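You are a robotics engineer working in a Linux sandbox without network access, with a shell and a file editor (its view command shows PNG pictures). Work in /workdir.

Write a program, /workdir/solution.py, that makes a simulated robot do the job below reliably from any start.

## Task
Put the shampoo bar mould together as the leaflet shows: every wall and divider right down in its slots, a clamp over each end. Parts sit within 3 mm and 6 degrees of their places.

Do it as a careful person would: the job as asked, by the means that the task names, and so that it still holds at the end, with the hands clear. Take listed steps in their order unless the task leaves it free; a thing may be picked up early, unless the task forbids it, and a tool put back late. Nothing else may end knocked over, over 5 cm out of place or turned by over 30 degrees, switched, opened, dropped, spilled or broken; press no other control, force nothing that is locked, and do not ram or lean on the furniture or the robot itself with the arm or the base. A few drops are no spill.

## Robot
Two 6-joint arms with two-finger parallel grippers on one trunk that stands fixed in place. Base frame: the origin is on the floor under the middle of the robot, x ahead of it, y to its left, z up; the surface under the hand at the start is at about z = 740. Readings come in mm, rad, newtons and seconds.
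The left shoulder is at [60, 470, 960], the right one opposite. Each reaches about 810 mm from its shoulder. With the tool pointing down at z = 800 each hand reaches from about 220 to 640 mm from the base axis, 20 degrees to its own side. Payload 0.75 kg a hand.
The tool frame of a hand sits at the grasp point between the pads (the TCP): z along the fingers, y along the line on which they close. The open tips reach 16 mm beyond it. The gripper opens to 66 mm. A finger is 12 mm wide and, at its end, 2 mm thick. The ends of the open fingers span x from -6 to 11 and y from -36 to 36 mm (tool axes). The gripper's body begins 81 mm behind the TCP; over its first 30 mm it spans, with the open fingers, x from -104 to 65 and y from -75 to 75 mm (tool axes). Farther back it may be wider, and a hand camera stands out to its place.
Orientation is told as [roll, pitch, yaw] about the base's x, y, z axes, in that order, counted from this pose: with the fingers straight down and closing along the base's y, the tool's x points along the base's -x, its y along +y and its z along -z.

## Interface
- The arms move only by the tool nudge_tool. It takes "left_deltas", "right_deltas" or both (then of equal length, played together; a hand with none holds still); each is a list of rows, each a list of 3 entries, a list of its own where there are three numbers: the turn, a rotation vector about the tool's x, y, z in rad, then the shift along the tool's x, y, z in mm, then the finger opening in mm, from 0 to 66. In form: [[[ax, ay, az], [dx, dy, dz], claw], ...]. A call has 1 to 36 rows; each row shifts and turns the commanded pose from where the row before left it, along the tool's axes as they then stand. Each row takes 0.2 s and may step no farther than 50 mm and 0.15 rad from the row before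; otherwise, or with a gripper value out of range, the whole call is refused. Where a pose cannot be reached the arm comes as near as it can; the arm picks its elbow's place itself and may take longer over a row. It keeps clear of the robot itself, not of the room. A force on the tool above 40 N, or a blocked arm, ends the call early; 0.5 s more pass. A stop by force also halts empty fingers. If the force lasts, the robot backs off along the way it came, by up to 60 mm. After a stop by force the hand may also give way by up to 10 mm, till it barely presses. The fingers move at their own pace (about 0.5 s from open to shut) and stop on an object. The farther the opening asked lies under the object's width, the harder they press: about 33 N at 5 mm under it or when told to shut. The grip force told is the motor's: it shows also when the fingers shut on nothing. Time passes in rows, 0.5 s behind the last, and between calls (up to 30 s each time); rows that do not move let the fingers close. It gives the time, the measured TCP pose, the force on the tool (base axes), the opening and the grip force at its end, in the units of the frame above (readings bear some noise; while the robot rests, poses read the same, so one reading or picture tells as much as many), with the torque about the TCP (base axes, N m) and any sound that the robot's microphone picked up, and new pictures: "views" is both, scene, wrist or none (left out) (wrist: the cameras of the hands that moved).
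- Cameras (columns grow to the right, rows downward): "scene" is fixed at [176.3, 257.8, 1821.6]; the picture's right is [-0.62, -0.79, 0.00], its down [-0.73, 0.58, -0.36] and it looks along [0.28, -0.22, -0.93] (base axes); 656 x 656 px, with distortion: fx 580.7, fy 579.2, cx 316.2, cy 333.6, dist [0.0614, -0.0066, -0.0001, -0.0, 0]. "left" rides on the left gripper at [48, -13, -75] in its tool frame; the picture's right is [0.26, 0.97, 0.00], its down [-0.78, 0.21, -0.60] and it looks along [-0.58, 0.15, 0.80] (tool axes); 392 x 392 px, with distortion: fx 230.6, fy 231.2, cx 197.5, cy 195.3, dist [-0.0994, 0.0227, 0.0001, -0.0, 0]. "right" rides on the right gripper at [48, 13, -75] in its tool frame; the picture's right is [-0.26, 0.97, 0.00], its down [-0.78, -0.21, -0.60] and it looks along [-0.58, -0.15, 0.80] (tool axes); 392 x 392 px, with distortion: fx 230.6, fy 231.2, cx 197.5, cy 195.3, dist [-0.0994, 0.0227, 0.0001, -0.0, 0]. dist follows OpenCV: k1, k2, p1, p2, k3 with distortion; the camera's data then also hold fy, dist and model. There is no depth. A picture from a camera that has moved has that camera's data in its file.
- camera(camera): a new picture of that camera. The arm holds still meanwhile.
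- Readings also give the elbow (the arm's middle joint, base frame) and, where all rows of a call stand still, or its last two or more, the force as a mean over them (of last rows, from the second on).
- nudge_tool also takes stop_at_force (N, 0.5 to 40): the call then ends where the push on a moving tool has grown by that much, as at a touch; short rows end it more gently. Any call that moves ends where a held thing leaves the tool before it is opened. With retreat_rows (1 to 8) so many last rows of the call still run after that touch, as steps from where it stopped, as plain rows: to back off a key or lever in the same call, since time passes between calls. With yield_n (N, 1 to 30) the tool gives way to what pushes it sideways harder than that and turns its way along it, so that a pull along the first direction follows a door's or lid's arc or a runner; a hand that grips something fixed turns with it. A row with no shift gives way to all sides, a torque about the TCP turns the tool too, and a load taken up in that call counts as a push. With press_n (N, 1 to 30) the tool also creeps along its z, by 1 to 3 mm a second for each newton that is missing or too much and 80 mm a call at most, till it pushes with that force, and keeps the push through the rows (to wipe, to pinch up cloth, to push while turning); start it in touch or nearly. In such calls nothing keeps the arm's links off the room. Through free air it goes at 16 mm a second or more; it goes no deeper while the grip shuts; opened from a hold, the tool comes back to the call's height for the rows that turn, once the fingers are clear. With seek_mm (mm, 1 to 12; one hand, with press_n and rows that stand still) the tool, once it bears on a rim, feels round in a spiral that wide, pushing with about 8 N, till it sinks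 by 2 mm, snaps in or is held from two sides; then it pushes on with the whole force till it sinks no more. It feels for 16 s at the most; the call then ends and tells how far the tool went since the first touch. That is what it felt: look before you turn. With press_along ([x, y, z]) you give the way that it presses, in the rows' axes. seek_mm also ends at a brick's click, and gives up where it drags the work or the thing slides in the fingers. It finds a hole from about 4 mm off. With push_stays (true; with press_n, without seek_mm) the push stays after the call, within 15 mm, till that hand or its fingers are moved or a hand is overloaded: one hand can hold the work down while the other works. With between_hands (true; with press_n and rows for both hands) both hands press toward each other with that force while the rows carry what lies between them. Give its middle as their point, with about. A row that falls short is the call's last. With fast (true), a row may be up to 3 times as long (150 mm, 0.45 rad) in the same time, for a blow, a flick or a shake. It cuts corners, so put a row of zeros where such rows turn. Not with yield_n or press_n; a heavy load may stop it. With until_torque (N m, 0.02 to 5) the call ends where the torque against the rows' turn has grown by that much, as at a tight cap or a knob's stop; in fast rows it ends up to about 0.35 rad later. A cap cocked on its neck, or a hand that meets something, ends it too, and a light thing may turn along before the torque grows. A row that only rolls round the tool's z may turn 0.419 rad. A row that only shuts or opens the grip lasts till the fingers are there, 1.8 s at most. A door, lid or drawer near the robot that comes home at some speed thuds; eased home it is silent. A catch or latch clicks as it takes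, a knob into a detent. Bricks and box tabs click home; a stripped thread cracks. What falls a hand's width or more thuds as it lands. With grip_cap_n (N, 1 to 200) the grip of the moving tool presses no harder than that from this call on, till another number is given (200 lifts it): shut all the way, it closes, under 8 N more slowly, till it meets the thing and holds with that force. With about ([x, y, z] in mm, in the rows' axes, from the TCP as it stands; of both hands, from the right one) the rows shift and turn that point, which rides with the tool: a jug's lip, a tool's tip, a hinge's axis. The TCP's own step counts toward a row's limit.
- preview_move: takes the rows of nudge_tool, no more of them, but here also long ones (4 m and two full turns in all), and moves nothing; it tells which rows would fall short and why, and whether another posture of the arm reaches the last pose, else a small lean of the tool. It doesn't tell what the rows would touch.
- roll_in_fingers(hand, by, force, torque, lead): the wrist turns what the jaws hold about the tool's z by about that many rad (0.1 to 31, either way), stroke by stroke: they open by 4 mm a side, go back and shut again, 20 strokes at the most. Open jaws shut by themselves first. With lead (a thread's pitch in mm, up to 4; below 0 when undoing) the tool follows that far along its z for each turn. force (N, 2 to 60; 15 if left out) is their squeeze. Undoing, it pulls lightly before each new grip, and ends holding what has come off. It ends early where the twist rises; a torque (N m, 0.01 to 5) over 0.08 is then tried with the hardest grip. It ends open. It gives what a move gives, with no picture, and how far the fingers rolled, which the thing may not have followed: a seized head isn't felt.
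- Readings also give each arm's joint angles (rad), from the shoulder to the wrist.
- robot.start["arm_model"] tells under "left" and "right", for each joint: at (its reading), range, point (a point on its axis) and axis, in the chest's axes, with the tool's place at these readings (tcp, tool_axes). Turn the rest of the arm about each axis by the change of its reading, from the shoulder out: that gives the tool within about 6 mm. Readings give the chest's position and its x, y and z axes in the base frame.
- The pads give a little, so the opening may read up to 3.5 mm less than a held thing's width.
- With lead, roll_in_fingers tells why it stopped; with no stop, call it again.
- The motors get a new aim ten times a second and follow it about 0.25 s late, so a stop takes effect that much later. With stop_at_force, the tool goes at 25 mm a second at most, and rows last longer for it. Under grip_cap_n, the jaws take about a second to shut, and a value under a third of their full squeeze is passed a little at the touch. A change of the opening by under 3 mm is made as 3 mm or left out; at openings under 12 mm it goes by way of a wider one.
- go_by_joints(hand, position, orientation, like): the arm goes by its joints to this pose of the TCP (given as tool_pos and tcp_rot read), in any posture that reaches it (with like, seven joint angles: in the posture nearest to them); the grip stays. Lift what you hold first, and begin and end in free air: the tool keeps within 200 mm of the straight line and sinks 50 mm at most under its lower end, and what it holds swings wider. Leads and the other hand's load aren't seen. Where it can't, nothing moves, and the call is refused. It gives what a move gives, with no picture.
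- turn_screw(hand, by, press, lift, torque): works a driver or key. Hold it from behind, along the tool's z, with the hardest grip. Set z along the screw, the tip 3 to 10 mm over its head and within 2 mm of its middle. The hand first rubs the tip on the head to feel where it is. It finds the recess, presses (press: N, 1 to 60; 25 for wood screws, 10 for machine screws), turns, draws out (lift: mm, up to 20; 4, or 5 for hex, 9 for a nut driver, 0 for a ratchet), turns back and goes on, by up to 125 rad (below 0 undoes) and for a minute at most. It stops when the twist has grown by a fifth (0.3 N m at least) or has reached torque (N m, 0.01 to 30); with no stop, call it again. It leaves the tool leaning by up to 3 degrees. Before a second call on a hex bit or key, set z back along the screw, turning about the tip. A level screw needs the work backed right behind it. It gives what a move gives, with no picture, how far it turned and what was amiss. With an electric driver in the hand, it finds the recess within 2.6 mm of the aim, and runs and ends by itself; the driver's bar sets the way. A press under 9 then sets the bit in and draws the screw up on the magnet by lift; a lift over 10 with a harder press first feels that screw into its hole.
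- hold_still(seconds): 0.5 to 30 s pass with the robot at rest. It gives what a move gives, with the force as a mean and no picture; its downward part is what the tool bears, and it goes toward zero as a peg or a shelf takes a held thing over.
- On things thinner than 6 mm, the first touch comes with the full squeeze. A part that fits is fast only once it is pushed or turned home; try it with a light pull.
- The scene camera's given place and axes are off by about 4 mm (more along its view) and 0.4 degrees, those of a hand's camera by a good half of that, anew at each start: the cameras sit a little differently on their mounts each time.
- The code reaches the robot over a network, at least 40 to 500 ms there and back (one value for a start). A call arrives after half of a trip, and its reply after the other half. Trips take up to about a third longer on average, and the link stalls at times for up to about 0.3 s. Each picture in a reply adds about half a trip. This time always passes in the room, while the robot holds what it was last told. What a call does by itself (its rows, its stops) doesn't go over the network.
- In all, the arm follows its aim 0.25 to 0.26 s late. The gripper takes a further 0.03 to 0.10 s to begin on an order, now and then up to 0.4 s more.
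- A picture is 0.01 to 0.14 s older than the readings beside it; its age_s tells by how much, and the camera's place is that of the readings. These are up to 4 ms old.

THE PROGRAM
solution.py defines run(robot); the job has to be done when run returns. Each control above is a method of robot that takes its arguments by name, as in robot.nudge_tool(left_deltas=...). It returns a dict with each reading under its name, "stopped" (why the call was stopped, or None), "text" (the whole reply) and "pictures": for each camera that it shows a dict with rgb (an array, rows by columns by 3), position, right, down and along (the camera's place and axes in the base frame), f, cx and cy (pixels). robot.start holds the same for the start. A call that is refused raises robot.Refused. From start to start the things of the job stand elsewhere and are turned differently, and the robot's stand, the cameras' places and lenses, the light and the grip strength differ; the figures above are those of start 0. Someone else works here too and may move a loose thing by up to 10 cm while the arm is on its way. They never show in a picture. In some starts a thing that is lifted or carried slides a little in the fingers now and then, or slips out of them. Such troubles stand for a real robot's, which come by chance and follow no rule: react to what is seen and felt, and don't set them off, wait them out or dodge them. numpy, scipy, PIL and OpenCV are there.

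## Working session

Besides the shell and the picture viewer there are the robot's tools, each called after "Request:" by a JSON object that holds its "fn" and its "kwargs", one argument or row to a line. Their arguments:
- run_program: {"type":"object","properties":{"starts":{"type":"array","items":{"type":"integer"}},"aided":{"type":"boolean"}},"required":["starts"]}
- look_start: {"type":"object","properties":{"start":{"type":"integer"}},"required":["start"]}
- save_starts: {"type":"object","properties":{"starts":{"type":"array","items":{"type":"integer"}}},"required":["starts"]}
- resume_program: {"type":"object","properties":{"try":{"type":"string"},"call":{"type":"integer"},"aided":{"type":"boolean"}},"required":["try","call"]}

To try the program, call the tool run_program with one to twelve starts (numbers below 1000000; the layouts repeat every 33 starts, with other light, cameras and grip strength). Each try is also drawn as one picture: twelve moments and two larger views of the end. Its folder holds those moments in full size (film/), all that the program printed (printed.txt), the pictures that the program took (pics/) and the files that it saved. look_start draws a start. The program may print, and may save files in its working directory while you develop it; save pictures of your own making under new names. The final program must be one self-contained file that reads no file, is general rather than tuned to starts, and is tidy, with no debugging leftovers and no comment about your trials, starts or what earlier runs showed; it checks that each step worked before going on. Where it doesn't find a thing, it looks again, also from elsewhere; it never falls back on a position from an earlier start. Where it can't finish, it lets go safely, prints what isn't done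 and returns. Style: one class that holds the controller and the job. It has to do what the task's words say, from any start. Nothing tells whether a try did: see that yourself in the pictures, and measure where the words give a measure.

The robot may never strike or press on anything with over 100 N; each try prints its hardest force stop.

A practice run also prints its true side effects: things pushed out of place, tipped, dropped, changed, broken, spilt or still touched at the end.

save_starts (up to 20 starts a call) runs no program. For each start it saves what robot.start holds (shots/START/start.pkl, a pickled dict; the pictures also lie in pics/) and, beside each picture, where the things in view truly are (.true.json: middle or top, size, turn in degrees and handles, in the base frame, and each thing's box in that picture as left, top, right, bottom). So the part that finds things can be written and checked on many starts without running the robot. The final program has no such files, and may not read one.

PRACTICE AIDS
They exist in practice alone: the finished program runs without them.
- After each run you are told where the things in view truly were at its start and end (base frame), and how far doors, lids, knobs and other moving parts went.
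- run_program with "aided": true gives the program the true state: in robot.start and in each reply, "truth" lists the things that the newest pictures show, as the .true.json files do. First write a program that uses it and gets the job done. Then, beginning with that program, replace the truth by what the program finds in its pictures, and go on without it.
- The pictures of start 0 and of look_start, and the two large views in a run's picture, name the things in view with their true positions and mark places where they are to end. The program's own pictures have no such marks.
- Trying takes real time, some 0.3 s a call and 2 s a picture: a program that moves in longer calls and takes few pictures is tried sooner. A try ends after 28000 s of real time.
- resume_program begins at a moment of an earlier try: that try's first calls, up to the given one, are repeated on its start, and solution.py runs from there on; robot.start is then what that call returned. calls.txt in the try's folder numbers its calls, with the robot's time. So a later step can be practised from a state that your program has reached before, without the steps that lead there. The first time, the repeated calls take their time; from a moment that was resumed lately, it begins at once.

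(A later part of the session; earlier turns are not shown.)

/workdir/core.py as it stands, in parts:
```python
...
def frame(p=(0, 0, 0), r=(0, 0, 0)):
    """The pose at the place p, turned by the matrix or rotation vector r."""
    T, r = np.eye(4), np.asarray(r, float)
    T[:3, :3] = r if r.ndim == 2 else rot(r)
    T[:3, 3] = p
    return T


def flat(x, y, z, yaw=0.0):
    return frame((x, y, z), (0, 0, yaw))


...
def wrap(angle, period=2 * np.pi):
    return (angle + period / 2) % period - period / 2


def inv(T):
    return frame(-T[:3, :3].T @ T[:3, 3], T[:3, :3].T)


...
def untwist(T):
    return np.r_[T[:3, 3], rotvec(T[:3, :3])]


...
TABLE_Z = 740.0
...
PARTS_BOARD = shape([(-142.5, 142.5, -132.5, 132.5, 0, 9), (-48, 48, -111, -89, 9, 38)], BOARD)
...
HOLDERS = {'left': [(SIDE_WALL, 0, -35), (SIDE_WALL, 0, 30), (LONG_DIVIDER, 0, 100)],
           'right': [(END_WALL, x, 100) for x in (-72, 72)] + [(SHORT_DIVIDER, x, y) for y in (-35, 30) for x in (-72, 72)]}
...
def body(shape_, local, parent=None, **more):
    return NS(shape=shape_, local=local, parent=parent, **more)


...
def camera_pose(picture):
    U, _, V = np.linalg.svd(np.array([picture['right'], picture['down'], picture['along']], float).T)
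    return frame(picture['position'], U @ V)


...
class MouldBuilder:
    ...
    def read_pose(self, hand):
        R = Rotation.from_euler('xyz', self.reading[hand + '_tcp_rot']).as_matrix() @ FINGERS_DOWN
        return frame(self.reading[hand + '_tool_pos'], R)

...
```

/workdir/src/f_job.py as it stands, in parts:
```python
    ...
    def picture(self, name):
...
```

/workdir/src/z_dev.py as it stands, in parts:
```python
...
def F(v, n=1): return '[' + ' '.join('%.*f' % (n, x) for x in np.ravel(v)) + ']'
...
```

```bash
cd /workdir && cat src/f_job.py src/z_dev.py build.py
```

```text
    # ------------------------------------------------------------ looking

    def picture(self, name):
        self.reading = self.robot.camera(camera=name)
        picture = self.reading['pictures'][name]
        if name not in HANDS:
            return make_view(picture, body(None, camera_pose(picture)))
        arm, opening = self.arms[name], self.reading[name + '_width']
        arm.tool.local, arm.tool.shape = self.pose(name), gripper(opening)
        return make_view(picture, arm.camera, name, opening)

    def bodies(self):
        return [self.base, *self.boards.values(), *self.parts]

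    def look(self, hands, focus, slip=1.0):
        """Takes pictures with these hands and fits the hands and the things near the focus to them."""
        views = [self.picture(hand) for hand in hands]
        near = [b for b in self.bodies() if np.linalg.norm((world(b) - world(focus))[:3, 3]) < 260]
        near += [b.parent for b in near if b.parent is not None and not any(b.parent is n for n in near + self.tools())]
        near = list({id(b): b for b in near}.values())
        free, doubt = [], 0.0
        for hand in hands:
            arm = self.arms[hand]
            way = min([pose_distance(s[0], arm.tool.local) for s in arm.sightings[-1:]], default=1e3)
            known = min([pose_distance(s[0], arm.tool.local) for s in arm.sightings], default=1e3)
            spread = min(8, 0.8 + 0.02 * known + min(2, 0.03 * way))
            free.append((arm.tool, np.repeat([spread, 0.006 * spread], 3)))
            doubt = max(doubt, spread)
        for b in near:
            if b.parent is None:
                free.append((b, (0.6, 0.6, 0, 0, 0, 0.004) if rides_on(focus, b) else (4, 4, 0, 0, 0, 0.03)))
            elif any(b.parent is tool for tool in self.tools()):
                free.append((b, (2 * slip, 1.0, 2 * slip, 0.008, 0.025 * slip, 0.008)))
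            else:
                free.append((b, (0.5, 0.3, 0.1, 0.004, 0, 0.002)))
        reaches = (40, 16, 6, 3) if doubt > 6 else (20, 8, 4, 3) if doubt > 2 or slip > 1 else (8, 4, 3)
        fit(views, near + self.tools(), free, reaches)
        for hand in hands:
            arm, read = self.arms[hand], self.read_pose(hand)
            arm.shift, arm.turn = arm.tool.local[:3, 3] - read[:3, 3], arm.tool.local[:3, :3] @ read[:3, :3].T
            arm.sightings.append((arm.tool.local, arm.shift, arm.turn))
        return views, near

    def tools(self):
        return [arm.tool for arm in self.arms.values()]

    def watch_pose(self, hand, target, others):
        """A pose from which this hand sees the target between its open fingers, clear of the other hand's poses."""
        azimuth = np.arctan2(*(target - shoulder(hand))[1::-1])
        theirs = np.vstack([apply(T, HAND_BALLS[:, :3]) for T in others])
        radii = HAND_BALLS[:, 3:] + np.tile(HAND_BALLS[:, 3], len(others))
        for distance in range(150, 330, 10):
            T = flat(target[0], target[1], 880, azimuth) @ frame((-distance, 22 * SIDE[hand], 0), (0, -0.3, 0)) @ frame(r=FINGERS_DOWN)
            if (np.linalg.norm(apply(T, HAND_BALLS[:, :3])[:, None] - theirs, axis=2) - radii).min() > 30:
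                break
        return T

    # ------------------------------------------------------------ the base

    def work_place(self):
        """Where the base is within easy reach of both arms and clear of everything else."""
        places = [flat(x, y, TABLE_Z, yaw) for x in (360, 375, 390) for y in range(-40, 90, 10) for yaw in (-0.85, -0.95)]
        return min(places, key=lambda T: 0.25 * T[0, 3] + 0.15 * abs(T[1, 3]) - min(self.room_round_base(T), 35))

    def room_round_base(self, T):
        others = [*self.boards.values(), *[p for p in self.parts if p.parent is None]]
        outline = np.vstack([apply(inv(T) @ world(b), b.shape.points[::5]) for b in others])
        beyond = np.abs(outline[:, :2]) - (135, 78)
        return (np.linalg.norm(np.maximum(beyond, 0), axis=1) + np.minimum(beyond.max(1), 0)).min()

    def base_route(self, goal):
        """Poses that take the base to the goal with the most room to spare."""
        start = world(self.base)
        turn, routes = wrap(yaw_of(goal) - yaw_of(start)), []
        for early, aside, part in itertools.product((0, 0.25, 0.5, 0.75), (-30, -15, 0, 15, 30), (0, 0.3, 0.7, 1)):
            x, y = (start[:2, 3] * (1 - early) + goal[:2, 3] * early) + (0, aside)
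            middle = flat(x, y, TABLE_Z, yaw_of(start) + part * turn)
            route = [blend(A, B, k / 4) for A, B in ((start, middle), (middle, goal)) for k in range(1, 5)]
            room = min(min(map(self.room_round_base, route)), 15)
            routes.append((room - 0.05 * (pose_distance(start, middle) + pose_distance(middle, goal)), route))
        return max(routes, key=lambda r: r[0])[1]

    def draw_base_near(self):
        """Takes the base by a rim and slides it to where both arms work well."""
        hand, goal = 'left', self.work_place()
        if abs(wrap(yaw_of(world(self.base)) - yaw_of(goal))) > np.pi / 2:
            self.base.local = self.base.local @ flat(0, 0, 0, np.pi)
        grips = [(hold((-offset, s * RIM_AT, 17), lean), abs(lean - 0.2) + 0.006 * offset)
                 for s in (-1, 1) for offset in (0, 20, 40, 70) for lean in (0.1, 0.2, 0.3, 0.45, 0.6)]
        grip, _ = min(grips, key=lambda g: g[1] + max(strain(self.joints(hand, T @ g[0])) for T in (world(self.base), goal)))
        self.travel(hand, self.within_reach(hand, shifted(world(self.base) @ grip, (0, 0, 130))))
        self.look([hand], self.base)
        self.glide(hand, shifted(world(self.base) @ grip, (0, 0, 35)), step=15)
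        self.look([hand], self.base)
        self.arms[hand].claw = RIM_WIDTH + 8
        self.settle(hand, shifted(world(self.base) @ grip, (0, 0, 14)), within=0.9)
        self.slide(hand, (0, 0, -14))
        self.set_claw(hand, 0.0)
        self.drag(hand, self.base, self.base_route(goal))
        self.set_claw(hand, RIM_WIDTH + 7)
        self.glide(hand, shifted(self.pose(hand), (0, 0, 25)), free=False)
        self.arms[hand].claw = 66.0
        self.glide(hand, shifted(self.pose(hand), (0, 0, 100)), step=20)
        self.look([hand], self.base)

    def drag(self, hand, thing, route):
        """Slides a gripped thing along a route, leading by as much as the arm gives."""
        grip, lead = inv(world(thing)) @ self.pose(hand), np.zeros(6)
        for T in route + route[-1:] * 2:
            goal = T @ grip
            self.glide(hand, frame(goal[:3, 3] + lead[:3], rot(lead[3:]) @ goal[:3, :3]), step=6, free=False)
            at = self.pose(hand)
            miss = np.r_[(goal - at)[:2, 3], 0, 0, 0, rotvec(goal[:3, :3] @ at[:3, :3].T)[2]]
            lead = np.clip(lead + 0.7 * miss, *np.outer((-1, 1), (35, 35, 0, 0, 0, 0.15)))
        self.glide(hand, blend(self.pose(hand), goal, 0.1), free=False)
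        T = self.pose(hand) @ inv(grip)
        thing.local = flat(T[0, 3], T[1, 3], TABLE_Z, yaw_of(T))

    # ------------------------------------------------------------ the parts

    def plan(self, hand, part, seats):
        """The easiest way to take a part from where it stands to one of these poses on the base."""
        kind, options = part.kind, []
        foot = apply(world(part), (0, 0, -kind.height / 2))
        toward = np.sign(world(part)[:3, 1] @ (foot - shoulder(hand))) * world(part)[:3, 0]
        for seat, flip, lean, offset in itertools.product(seats, (0, np.pi), np.radians(range(-24, 37, 6)), kind.offsets):
            grip = flat(0, 0, 0, flip) @ hold((-offset, 0, kind.height / 2 - kind.grip), lean)
            T = world(self.base) @ seat @ grip
            cost = 1.2 * abs(lean - 0.3) + 0.008 * abs(offset - 10) + 0.5 * (lean < 0)
            cost += max(strain(self.joints(hand, shifted(T, (0, 0, z)))) for z in (0, kind.depth + 15))
            for tilt in np.radians(range(0, 16, 1)) if cost < 50 else ():
                taken = turned(foot, toward * tilt) @ world(part)
                if joint_room(self.joints(hand, taken @ grip)) > 0:
                    options.append(NS(cost=cost + 14 * tilt + 200 * max(0, tilt - 0.12), seat=seat, grip=grip, tilt=tilt,
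                                      lean=inv(world(part)) @ taken, near_end=-np.cos(flip)))
                    break
        return min(options, key=lambda o: o.cost, default=None)

    def pick(self, hand, part, seats):
        arm = self.arms[hand]
        arm.claw = 66.0
        plan = self.plan(hand, part, seats)
        self.travel(hand, self.within_reach(hand, shifted(world(part) @ plan.lean @ plan.grip, (0, 0, 65))))
        self.look([hand], part)
        first, plan = plan, self.plan(hand, part, seats)
        if pose_distance(first.grip, plan.grip) > 80:
            self.travel(hand, self.within_reach(hand, shifted(world(part) @ plan.lean @ plan.grip, (0, 0, 65))))
            self.look([hand], part)
        goal = world(part) @ plan.lean @ plan.grip
        arm.claw = min(66.0, part.kind.thick + 22 + 100 * plan.tilt)
        self.glide(hand, self.within_reach(hand, shifted(goal, (0, 0, 30))), step=12)
        self.settle(hand, goal, within=1.2, tries=3)
        self.set_claw(hand, 0.0)
        held = untwist(inv(plan.grip) @ inv(inv(self.pose(hand)) @ world(part) @ plan.lean))
        part.parent, part.local, arm.held = arm.tool, inv(plan.grip @ twist(held * [1, 0, 1, 0, 1, 0])), part
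        self.glide(hand, self.within_reach(hand, shifted(self.pose(hand), (0, 0, 32))), step=6, free=False)
        return plan

    def entry(self, part, plan, rise):
        """The part's pose with its first corner rise mm above the slots, on the slanted way into them."""
        kind, seat = part.kind, world(self.base) @ plan.seat
        lead = kind.leads[0] - rise * (kind.leads[1] - kind.leads[0]) / STAGGER
        corner = (plan.near_end * kind.length / 2, 0, -kind.height / 2)
        return seat @ frame((plan.near_end * lead, 0, kind.depth + rise)) @ turned(corner, (0, plan.near_end * STAGGER / kind.length, 0))

    def insert(self, hand, part, plan):
        kind, other = part.kind, OTHER[hand]
        corners = np.array([(s * kind.length / 2, 0, -kind.height / 2) for s in (-1, 1)])
        self.travel(hand, self.entry(part, plan, 18) @ inv(part.local))
        self.look([other, hand], part, slip=2)
        self.settle(hand, self.entry(part, plan, 8) @ inv(part.local), within=1.2, tries=2)
        self.look([other, hand], part, slip=0.3)
        way = (self.entry(part, plan, -STAGGER) - self.entry(part, plan, 4))[:3, 3]
        self.settle(hand, self.entry(part, plan, 4) @ inv(part.local), way / 10, apply(part.local, corners))
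        self.note('entry', hand, part, plan)
        self.slide(hand, way, (0, 0, -3.5))
        self.note('entered', hand, part, plan)
        seat = world(self.base) @ plan.seat
        upright = shifted(seat, (0, 0, max(0, kind.depth - 20)))
        self.glide(hand, upright @ inv(part.local), shifted(seat, (0, 0, -7)) @ inv(part.local), step=4, free=False)
        self.note('down', hand, part, plan)
        self.slide(hand, (0, 0, 6))
        self.look([other, hand], part, slip=1)
        self.note('seen', hand, part, plan)
        self.set_claw(hand, kind.thick + 14)
        attach(part, self.base)
        part.local, self.arms[hand].held = plan.seat, None
        self.glide(hand, shifted(self.pose(hand), (0, 0, 35)), free=False)

    def note(self, *_):
        pass

    def fit_part(self, hand, part, seats):
        plan = self.plan(hand, part, seats)
        goal = world(self.base) @ plan.seat
        watch = self.watch_pose(OTHER[hand], goal[:3, 3], [shifted(goal @ plan.grip, (0, 0, z)) for z in (0, 45, 90)])
        self.arms[OTHER[hand]].claw = 66.0
        if pose_distance(watch, self.pose(OTHER[hand])) > 25:
            self.travel(OTHER[hand], watch)
        self.insert(hand, part, self.pick(hand, part, seats))

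    def build(self):
        for hand in HANDS:
            self.park(hand)
        self.survey()
        self.draw_base_near()
        for hand, kind, seats in STEPS:
            waiting = [p for p in self.parts if p.kind is kind and p.parent is not self.base and p.hand == hand]
            later = [s for h, k, s in STEPS if k is kind and h == hand and s is not seats]
            def cost(p):
                plans = [self.plan(hand, p, seats)]
                if len(waiting) == 2:
                    plans.append(self.plan(hand, waiting[p is waiting[0]], later[-1]))
                return sum(99 if plan is None else plan.cost for plan in plans)
            self.fit_part(hand, min(waiting, key=cost), seats)
        for hand in HANDS:
            self.park(hand)


def run(robot):
    MouldBuilder(robot).build()

# ======== dev only
import time, pickle, traceback
np.set_printoptions(precision=1, suppress=True, linewidth=200)
def F(v, n=1): return '[' + ' '.join('%.*f' % (n, x) for x in np.ravel(v)) + ']'
NAMES = {id(SIDE_WALL): 'side', id(END_WALL): 'end', id(LONG_DIVIDER): 'long', id(SHORT_DIVIDER): 'short', id(CLAMP): 'clamp'}
def name_of(b):
    return NAMES[id(b.kind)] if hasattr(b, 'kind') else 'base' if b.shape is BASE else 'board' if b.shape is PARTS_BOARD else 'tool'
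def draw(view, bodies, text='', sc=1.5):
    im = cv2.resize(view.picture['rgb'][..., ::-1], None, fx=sc, fy=sc, interpolation=cv2.INTER_CUBIC)
    e = visible_edges(view, bodies)
    if len(e.X) > 2:
        o, s = match_edges(view, e, 3)
        for u, h in zip((e.uv + .5) * sc - .5, ((np.abs(o) < 1.3) & (s > .15)).any(1)):
            im[int(round(u[1])), int(round(u[0]))] = (0, 255, 0) if h else (0, 0, 255)
    cv2.putText(im, text, (4, 14), 0, 0.45, (0, 255, 255), 1)
    return im

class Dev(MouldBuilder):
    shot = 0
    def survey(self):
        self.picture('scene')
        truth = {}
        for t in self.reading['truth']:
            truth.setdefault(t['name'], []).append(t)
        t = truth['mould base'][0]
        self.base = body(BASE, flat(*t['centre'][:2], TABLE_Z, np.radians(t['yaw'])))
        for t in truth['parts board']:
            hand = 'left' if t['centre'][1] > 0 else 'right'
            self.boards[hand] = b = body(PARTS_BOARD, flat(*t['centre'][:2], TABLE_Z, np.radians(t['yaw'])))
            self.parts += [body(k.shape, flat(x, y, 9 + k.height / 2), b, kind=k, hand=hand) for k, x, y in HOLDERS[hand]]
        for t in truth['mould clamp']:
            self.parts.append(body(CLAMP.shape, flat(*t['centre'], np.radians(t['yaw'])), None, kind=CLAMP, hand='left' if t['centre'][1] > 0 else 'right'))
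    def send(self, hand, commands):
        ok = super().send(hand, commands)
        if not ok: print('  !! stop', hand, self.reading['stopped'], [l for l in self.reading['text'].split('\n') if 'reach' in l or 'stop' in l.lower()], F(self.pose(hand)[:3, 3]))
        return ok
    def look(self, hands, focus, **k):
        t = time.process_time()
        before = {h: self.pose(h) for h in hands}
        views, near = super().look(hands, focus, **k)
        self.shot += 1
        for h, v in zip(hands, views):
            a = self.arms[h]
            cv2.imwrite('fit_%03d_%s.png' % (self.shot, h), draw(v, near + self.tools(), '%d %s %s' % (self.shot, h, name_of(focus))))
            print('  look %d %s shift %s turn %s jump %s %s' % (self.shot, h, F(a.shift), F(np.degrees(rotvec(a.turn))), F((self.pose(h) - before[h])[:3, 3]), F(np.degrees(rotvec(self.pose(h)[:3, :3] @ before[h][:3, :3].T)))))
        print('     ', ' '.join('%s %d/%d' % (name_of(b), b.hits, b.seen) for b in near if b.seen), '%.1fs' % (time.process_time() - t))
        return views, near
    def note(self, tag, hand, part, plan):
        k = part.kind; rel = inv(world(self.base) @ plan.seat) @ world(part)
        c = np.array([(s * plan.near_end * k.length / 2, 0, -k.height / 2) for s in (1, -1)])
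        d = (apply(rel, c) - c) * [plan.near_end, 1, 1]
        print('  %-8s near %s far %s roll %.1f F %s w %.1f slip %s' % (tag, F(d[0]), F(d[1]), np.degrees(rotvec(rel[:3, :3])[0]), F(self.reading[hand + '_contact_force']), self.reading[hand + '_width'], F(untwist(plan.grip @ part.local) * [1, 1, 1, 57, 57, 57])))
    def pick(self, hand, part, seats):
        print('== pick', hand, name_of(part), F(world(part)[:3, 3]), 't', self.reading['time_s'])
        plan = super().pick(hand, part, seats)
        print('  plan cost %.2f tilt %.0f lean %.0f tips %s q %s w %.1f' % (plan.cost, np.degrees(plan.tilt), np.degrees(np.arcsin(plan.grip[2, 0])), F(apply(plan.grip, (0, 0, 16))), F(self.joints(hand, world(self.base) @ plan.seat @ plan.grip), 2), self.reading[hand + '_width']))
        return plan
    def drag(self, hand, thing, route):
        print('== drag', F(world(thing)[:2, 3]), '%.0f' % np.degrees(yaw_of(world(thing))), '->', F(route[-1][:2, 3]), '%.0f' % np.degrees(yaw_of(route[-1])), 'room', F([self.room_round_base(T) for T in route], 0), 'w', self.reading[hand + '_width'])
        super().drag(hand, thing, route)
        print('   now', F(world(thing)[:2, 3]), '%.0f' % np.degrees(yaw_of(world(thing))))

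def run(robot):
    Dev(robot).build()
import sys,glob
files=sorted(glob.glob('/workdir/src/[a-y]_*.py'))
s=''.join(open(f).read() for f in files)
open('/workdir/core.py','w').write(s+open('/workdir/src/z_dev.py').read())
open('/workdir/solution.py','w').write(s if 'final' in sys.argv else s+open('/workdir/src/z_dev.py').read())
```

Request:
{"fn": "run_program", "kwargs": {
  "starts": [4],
  "aided": true
}}

```text
start 4: the program crashed; ended at 13 s after 7 calls; force stops 0; side effects: none; picture: runs/013_start4/film.png
truly, at the start (base frame, mm): mould base middle [528.0, -18.0, 752.0], turned -89.0 degrees; mould side middle [514.0, 278.0, 780.0], turned -90.0 degrees; mould end middle [655.0, -263.0, 774.0], turned -90.0 degrees; mould clamp middle [370.0, -357.0, 763.0], turned -61.0 degrees; mould side middle [579.0, 278.0, 780.0], turned -90.0 degrees; mould end middle [655.0, -407.0, 774.0], turned -90.0 degrees; mould clamp middle [367.0, 263.0, 763.0], turned 66.0 degrees; long divider middle [649.0, 278.0, 774.0], turned -90.0 degrees; short divider middle [520.0, -263.0, 780.0], turned -90.0 degrees; short divider middle [520.0, -407.0, 780.0], turned -90.0 degrees; short divider middle [585.0, -263.0, 780.0], turned -90.0 degrees; short divider middle [585.0, -407.0, 780.0], turned -90.0 degrees; parts board middle [555.0, -335.0, 759.0], turned -90.0 degrees; teal t-shirt middle [556.0, -618.0, 776.0], its own corners (two of the hem, then the upper outer ends) [[569.0, -700.0, 746.0], [552.0, -631.0, 745.0], [660.0, -571.0, 745.0], [481.0, -675.0, 745.0]], the middle of its top edge [581.0, -540.0, 750.0], 19% lying open; laundry tub middle [565.0, -626.0, 782.0], turned -90.0 degrees
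truly, at the end (base frame, mm): mould base middle [528.0, -18.0, 752.0], turned -89.0 degrees; mould side middle [514.0, 278.0, 780.0], turned -90.0 degrees; mould end middle [655.0, -263.0, 774.0], turned -90.0 degrees; mould clamp middle [370.0, -357.0, 763.0], turned -61.0 degrees; mould side middle [579.0, 278.0, 780.0], turned -90.0 degrees; mould end middle [655.0, -407.0, 774.0], turned -90.0 degrees; mould clamp middle [367.0, 263.0, 763.0], turned 66.0 degrees; long divider middle [649.0, 278.0, 774.0], turned -90.0 degrees; short divider middle [520.0, -263.0, 780.0], turned -90.0 degrees; short divider middle [520.0, -407.0, 780.0], turned -90.0 degrees; short divider middle [585.0, -263.0, 780.0], turned -90.0 degrees; short divider middle [585.0, -407.0, 780.0], turned -90.0 degrees
Traceback (most recent call last):
  File "solution.py", line 902, in run
    Dev(robot).build()
    ~~~~~~~~~~~~~~~~^^
  File "solution.py", line 821, in build
    self.survey()
    ~~~~~~~~~~~^^
  File "solution.py", line 865, in survey
    for t in truth['parts board']:
             ~~~~~^^^^^^^^^^^^^^^
KeyError: 'parts board'
```

```bash
cd /workdir && python - <<'E'
import re
s=open('src/z_dev.py').read()
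old=s[s.index("        for t in truth['parts board']:"):s.index("        for t in truth['mould clamp']:")]
new='''        for hand, name, x in (('left', 'long divider', 0), ('right', 'mould end', 0)):
            ts = truth[name]
            c = np.mean([t['centre'] for t in ts], 0)
            yaw = wrap(np.radians(ts[0]['yaw']) + np.pi / 2, np.pi) - np.pi / 2
            self.boards[hand] = b = body(PARTS_BOARD, flat(*c[:2], TABLE_Z, yaw) @ frame((0, -100, 0)))
            self.parts += [body(k.shape, flat(x, y, 9 + k.height / 2), b, kind=k, hand=hand) for k, x, y in HOLDERS[hand]]
'''
open('src/z_dev.py','w').write(s.replace(old,new))
E
python build.py; ls runs/013_start4 runs/013_start4/pics; cat runs/013_start4/calls.txt
```

```text
runs/013_start4:
calls.txt
film
film.png
pics
printed.txt
solution.py

runs/013_start4/pics:
000_left.json
000_left.png
000_right.json
000_right.png
000_scene.json
000_scene.png
009_scene.json
009_scene.png
1 4.4 s nudge_tool
2 5.2 s go_by_joints
3 6.1 s nudge_tool
4 10.7 s nudge_tool
5 11.5 s go_by_joints
6 12.6 s nudge_tool
7 12.7 s camera
```

Request:
{"fn": "run_program", "kwargs": {
  "starts": [4],
  "aided": true
}}

```text
start 4: the program crashed; ended at 13 s after 7 calls; force stops 0; side effects: none; picture: runs/014_start4/film.png
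truly, at the start (base frame, mm): mould base middle [528.0, -18.0, 752.0], turned -89.0 degrees; mould side middle [514.0, 278.0, 780.0], turned -90.0 degrees; mould end middle [655.0, -263.0, 774.0], turned -90.0 degrees; mould clamp middle [370.0, -357.0, 763.0], turned -61.0 degrees; mould side middle [579.0, 278.0, 780.0], turned -90.0 degrees; mould end middle [655.0, -407.0, 774.0], turned -90.0 degrees; mould clamp middle [367.0, 263.0, 763.0], turned 66.0 degrees; long divider middle [649.0, 278.0, 774.0], turned -90.0 degrees; short divider middle [520.0, -263.0, 780.0], turned -90.0 degrees; short divider middle [520.0, -407.0, 780.0], turned -90.0 degrees; short divider middle [585.0, -263.0, 780.0], turned -90.0 degrees; short divider middle [585.0, -407.0, 780.0], turned -90.0 degrees; parts board middle [555.0, -335.0, 759.0], turned -90.0 degrees; teal t-shirt middle [556.0, -618.0, 776.0], its own corners (two of the hem, then the upper outer ends) [[569.0, -700.0, 746.0], [552.0, -631.0, 745.0], [660.0, -571.0, 745.0], [481.0, -675.0, 745.0]], the middle of its top edge [581.0, -540.0, 750.0], 19% lying open; laundry tub middle [565.0, -626.0, 782.0], turned -90.0 degrees
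truly, at the end (base frame, mm): mould base middle [528.0, -18.0, 752.0], turned -89.0 degrees; mould side middle [514.0, 278.0, 780.0], turned -90.0 degrees; mould end middle [655.0, -263.0, 774.0], turned -90.0 degrees; mould clamp middle [370.0, -357.0, 763.0], turned -61.0 degrees; mould side middle [579.0, 278.0, 780.0], turned -90.0 degrees; mould end middle [655.0, -407.0, 774.0], turned -90.0 degrees; mould clamp middle [367.0, 263.0, 763.0], turned 66.0 degrees; long divider middle [649.0, 278.0, 774.0], turned -90.0 degrees; short divider middle [520.0, -263.0, 780.0], turned -90.0 degrees; short divider middle [520.0, -407.0, 780.0], turned -90.0 degrees; short divider middle [585.0, -263.0, 780.0], turned -90.0 degrees; short divider middle [585.0, -407.0, 780.0], turned -90.0 degrees
Traceback (most recent call last):
  File "solution.py", line 904, in run
    Dev(robot).build()
    ~~~~~~~~~~~~~~~~^^
  File "solution.py", line 822, in build
    self.draw_base_near()
    ~~~~~~~~~~~~~~~~~~~^^
  File "solution.py", line 707, in draw_base_near
    self.travel(hand, self.within_reach(hand, shifted(world(self.base) @ grip, (0, 0, 130))))
    ~~~~~~~~~~~^^^^^^^^^^^^^^^^^^^^^^^^^^^^^^^^^^^^^^^^^^^^^^^^^^^^^^^^^^^^^^^^^^^^^^^^^^^^^^
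  File "solution.py", line 568, in travel
    arm, start = self.arms[hand], self.pose(hand)
                                  ~~~~~~~~~^^^^^^
  File "solution.py", line 464, in pose
    arm, T = self.arms[hand], self.read_pose(hand)
                              ~~~~~~~~~~~~~~^^^^^^
  File "solution.py", line 459, in read_pose
    R = Rotation.from_euler('xyz', self.reading[hand + '_tcp_rot']).as_matrix() @ FINGERS_DOWN
                                   ~~~~~~~~~~~~^^^^^^^^^^^^^^^^^^^
KeyError: 'left_tcp_rot'
```

```bash
cd /workdir && cat runs/014_start4/pics/009_scene.json; echo; python - <<'E'
s=open('src/f_job.py').read()
s=s.replace("""        self.reading = self.robot.camera(camera=name)
""","""        self.reading = {**self.reading, **self.robot.camera(camera=name)}
""")
open('src/f_job.py','w').write(s)
s=open('src/z_dev.py').read()
s=s.replace("""        self.picture('scene')
""","""        print(self.robot.camera(camera='left').keys())
        self.picture('scene')
""")
s=s.replace("""            print('  look %d""","""            dd = untwist(inv(self.read_pose(h) @ a.camera.local) @ camera_pose(v.picture))
            if np.abs(dd * [1,1,1,100,100,100]).max() > .25: print('   camera creep', F(dd * [1,1,1,1e3,1e3,1e3], 2))
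            print('  look %d""")
open('src/z_dev.py','w').write(s)
E
python build.py
```

```text
{"position": [224.0, 137.0, 1858.8], "right": [-0.7453, -0.6667, 0.0], "down": [-0.6497, 0.7262, -0.2248], "along": [0.1499, -0.1675, -0.9744], "f": 568.4, "cx": 316.2, "cy": 333.6, "fy": 566.9, "dist": [0.0614, -0.0066, -0.0001, -0.0, 0], "model": "radial", "age_s": 0.074}
```

Request:
{"fn": "run_program", "kwargs": {
  "starts": [4],
  "aided": true
}}

```text
start 4: the program ran to its end; ended at 542 s after 338 calls; force stops 0; side effects: none; picture: runs/015_start4/film.png
truly, at the start (base frame, mm): mould base middle [528.0, -18.0, 752.0], turned -89.0 degrees; mould side middle [514.0, 278.0, 780.0], turned -90.0 degrees; mould end middle [655.0, -263.0, 774.0], turned -90.0 degrees; mould clamp middle [370.0, -357.0, 763.0], turned -61.0 degrees; mould side middle [579.0, 278.0, 780.0], turned -90.0 degrees; mould end middle [655.0, -407.0, 774.0], turned -90.0 degrees; mould clamp middle [367.0, 263.0, 763.0], turned 66.0 degrees; long divider middle [649.0, 278.0, 774.0], turned -90.0 degrees; short divider middle [520.0, -263.0, 780.0], turned -90.0 degrees; short divider middle [520.0, -407.0, 780.0], turned -90.0 degrees; short divider middle [585.0, -263.0, 780.0], turned -90.0 degrees; short divider middle [585.0, -407.0, 780.0], turned -90.0 degrees; parts board middle [555.0, -335.0, 759.0], turned -90.0 degrees; teal t-shirt middle [556.0, -618.0, 776.0], its own corners (two of the hem, then the upper outer ends) [[569.0, -700.0, 746.0], [552.0, -631.0, 745.0], [660.0, -571.0, 745.0], [481.0, -675.0, 745.0]], the middle of its top edge [581.0, -540.0, 750.0], 19% lying open; laundry tub middle [565.0, -626.0, 782.0], turned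 -90.0 degrees
truly, at the end (base frame, mm): mould base middle [353.0, -8.0, 752.0], turned -50.0 degrees; mould side middle [396.0, 28.0, 783.0], turned 130.0 degrees; mould end middle [287.0, 74.0, 789.0], turned -141.0 degrees; mould clamp middle [370.0, -357.0, 763.0], turned -61.0 degrees; mould side middle [309.0, -43.0, 783.0], turned -51.0 degrees; mould end middle [421.0, -88.0, 789.0], turned 39.0 degrees; mould clamp middle [367.0, 263.0, 763.0], turned 66.0 degrees; long divider middle [354.0, -7.0, 789.0], turned -50.0 degrees; short divider middle [392.0, -54.0, 795.0], turned 39.0 degrees; short divider middle [366.0, -23.0, 795.0], turned 39.0 degrees; short divider middle [341.0, 8.0, 795.0], turned -141.0 degrees; short divider middle [315.0, 39.0, 795.0], turned 39.0 degrees; parts board middle [548.0, 278.0, 759.0], turned -90.0 degrees
58 long 307/336 end 191/209 short 35/36 short 114/117 short 222/231 short 219/220 clamp 0/23 0.4s
  !! stop left None ['left hand out of reach, approached as far as the arm can: row 1 (row 1: the arm would meet the other arm; short by 19.0 mm and 0.052 rad)'] [342.7 83.8 909.1]
  !! stop left None ['left hand out of reach, approached as far as the arm can: row 1 (row 1: the arm would meet the other arm; short by 19.0 mm and 0.052 rad)'] [342.6 83.7 909.2]
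  !! stop left None ['left hand out of reach, approached as far as the arm can: row 1 (row 1: the arm would meet the other arm; short by 19.0 mm and 0.052 rad)'] [342.6 83.7 909.3]
  !! stop left None ['left hand out of reach, approached as far as the arm can: row 1 (row 1: the arm would meet the other arm; short by 19.0 mm and 0.052 rad)'] [342.6 83.6 909.2]
  entry    near [-99.1 -143.9 -39.7] far [45.7 -277.4 -36.6] roll -2.4 F [0.0 1.3 1.3] w 0.0 slip [179.7 0.0 -117.1 0.0 -1.1 0.0]
  entered  near [-98.4 -148.3 -37.8] far [47.2 -281.7 -32.9] roll -2.9 F [-1.2 2.1 5.9] w 0.0 slip [179.7 0.0 -117.1 0.0 -1.1 0.0]
  !! stop left None ['left hand out of reach, approached as far as the arm can: row 1 (row 1: the arm would meet the other arm; short by 13.0 mm and 0.035 rad)'] [343.2 82.1 908.7]
  down     near [-98.1 -147.1 -39.0] far [47.7 -280.5 -34.4] roll -2.7 F [4.0 -2.3 -2.5] w 0.0 slip [179.7 0.0 -117.1 0.0 -1.1 0.0]
   camera creep [0.55 0.12 -0.13 -0.63 -0.12 -1.02]
  look 48 right shift [-1.9 5.8 5.2] turn [3.2 2.6 -2.6] jump [-0.1 -0.0 0.1] [0.0 0.0 0.0]
   camera creep [-0.22 -0.93 -0.92 0.43 1.75 0.17]
  look 48 left shift [2.2 0.1 5.3] turn [-3.5 2.0 4.0] jump [0.1 0.0 0.4] [-0.0 -0.0 -0.0]
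      base 144/161 side 236/251 side 136/147 long 318/337 end 170/189 short 36/37 short 117/121 short 226/235 short 217/218 clamp 1/25 0.4s
  seen     near [-97.2 -147.5 -38.2] far [48.5 -280.9 -33.3] roll -3.0 F [6.1 -6.3 -0.9] w 0.0 slip [179.7 0.0 -117.1 0.0 -1.1 0.0]
  !! stop left None ['left hand out of reach, approached as far as the arm can: row 1 (row 1: the arm would meet the other arm; short by 15.0 mm and 0.035 rad)'] [342.8 81.7 909.5]
  !! stop left None ['left hand out of reach, approached as far as the arm can: row 6 (row 6: the arm would meet the other arm; short by 10.0 mm and 0.017 rad)'] [321.0 103.4 927.9]
  !! stop right None ['right hand out of reach, approached as far as the arm can: row 1 (row 1: the arm would meet the other arm; short by 29.0 mm and 0.035 rad)'] [299.6 41.1 887.2]
```

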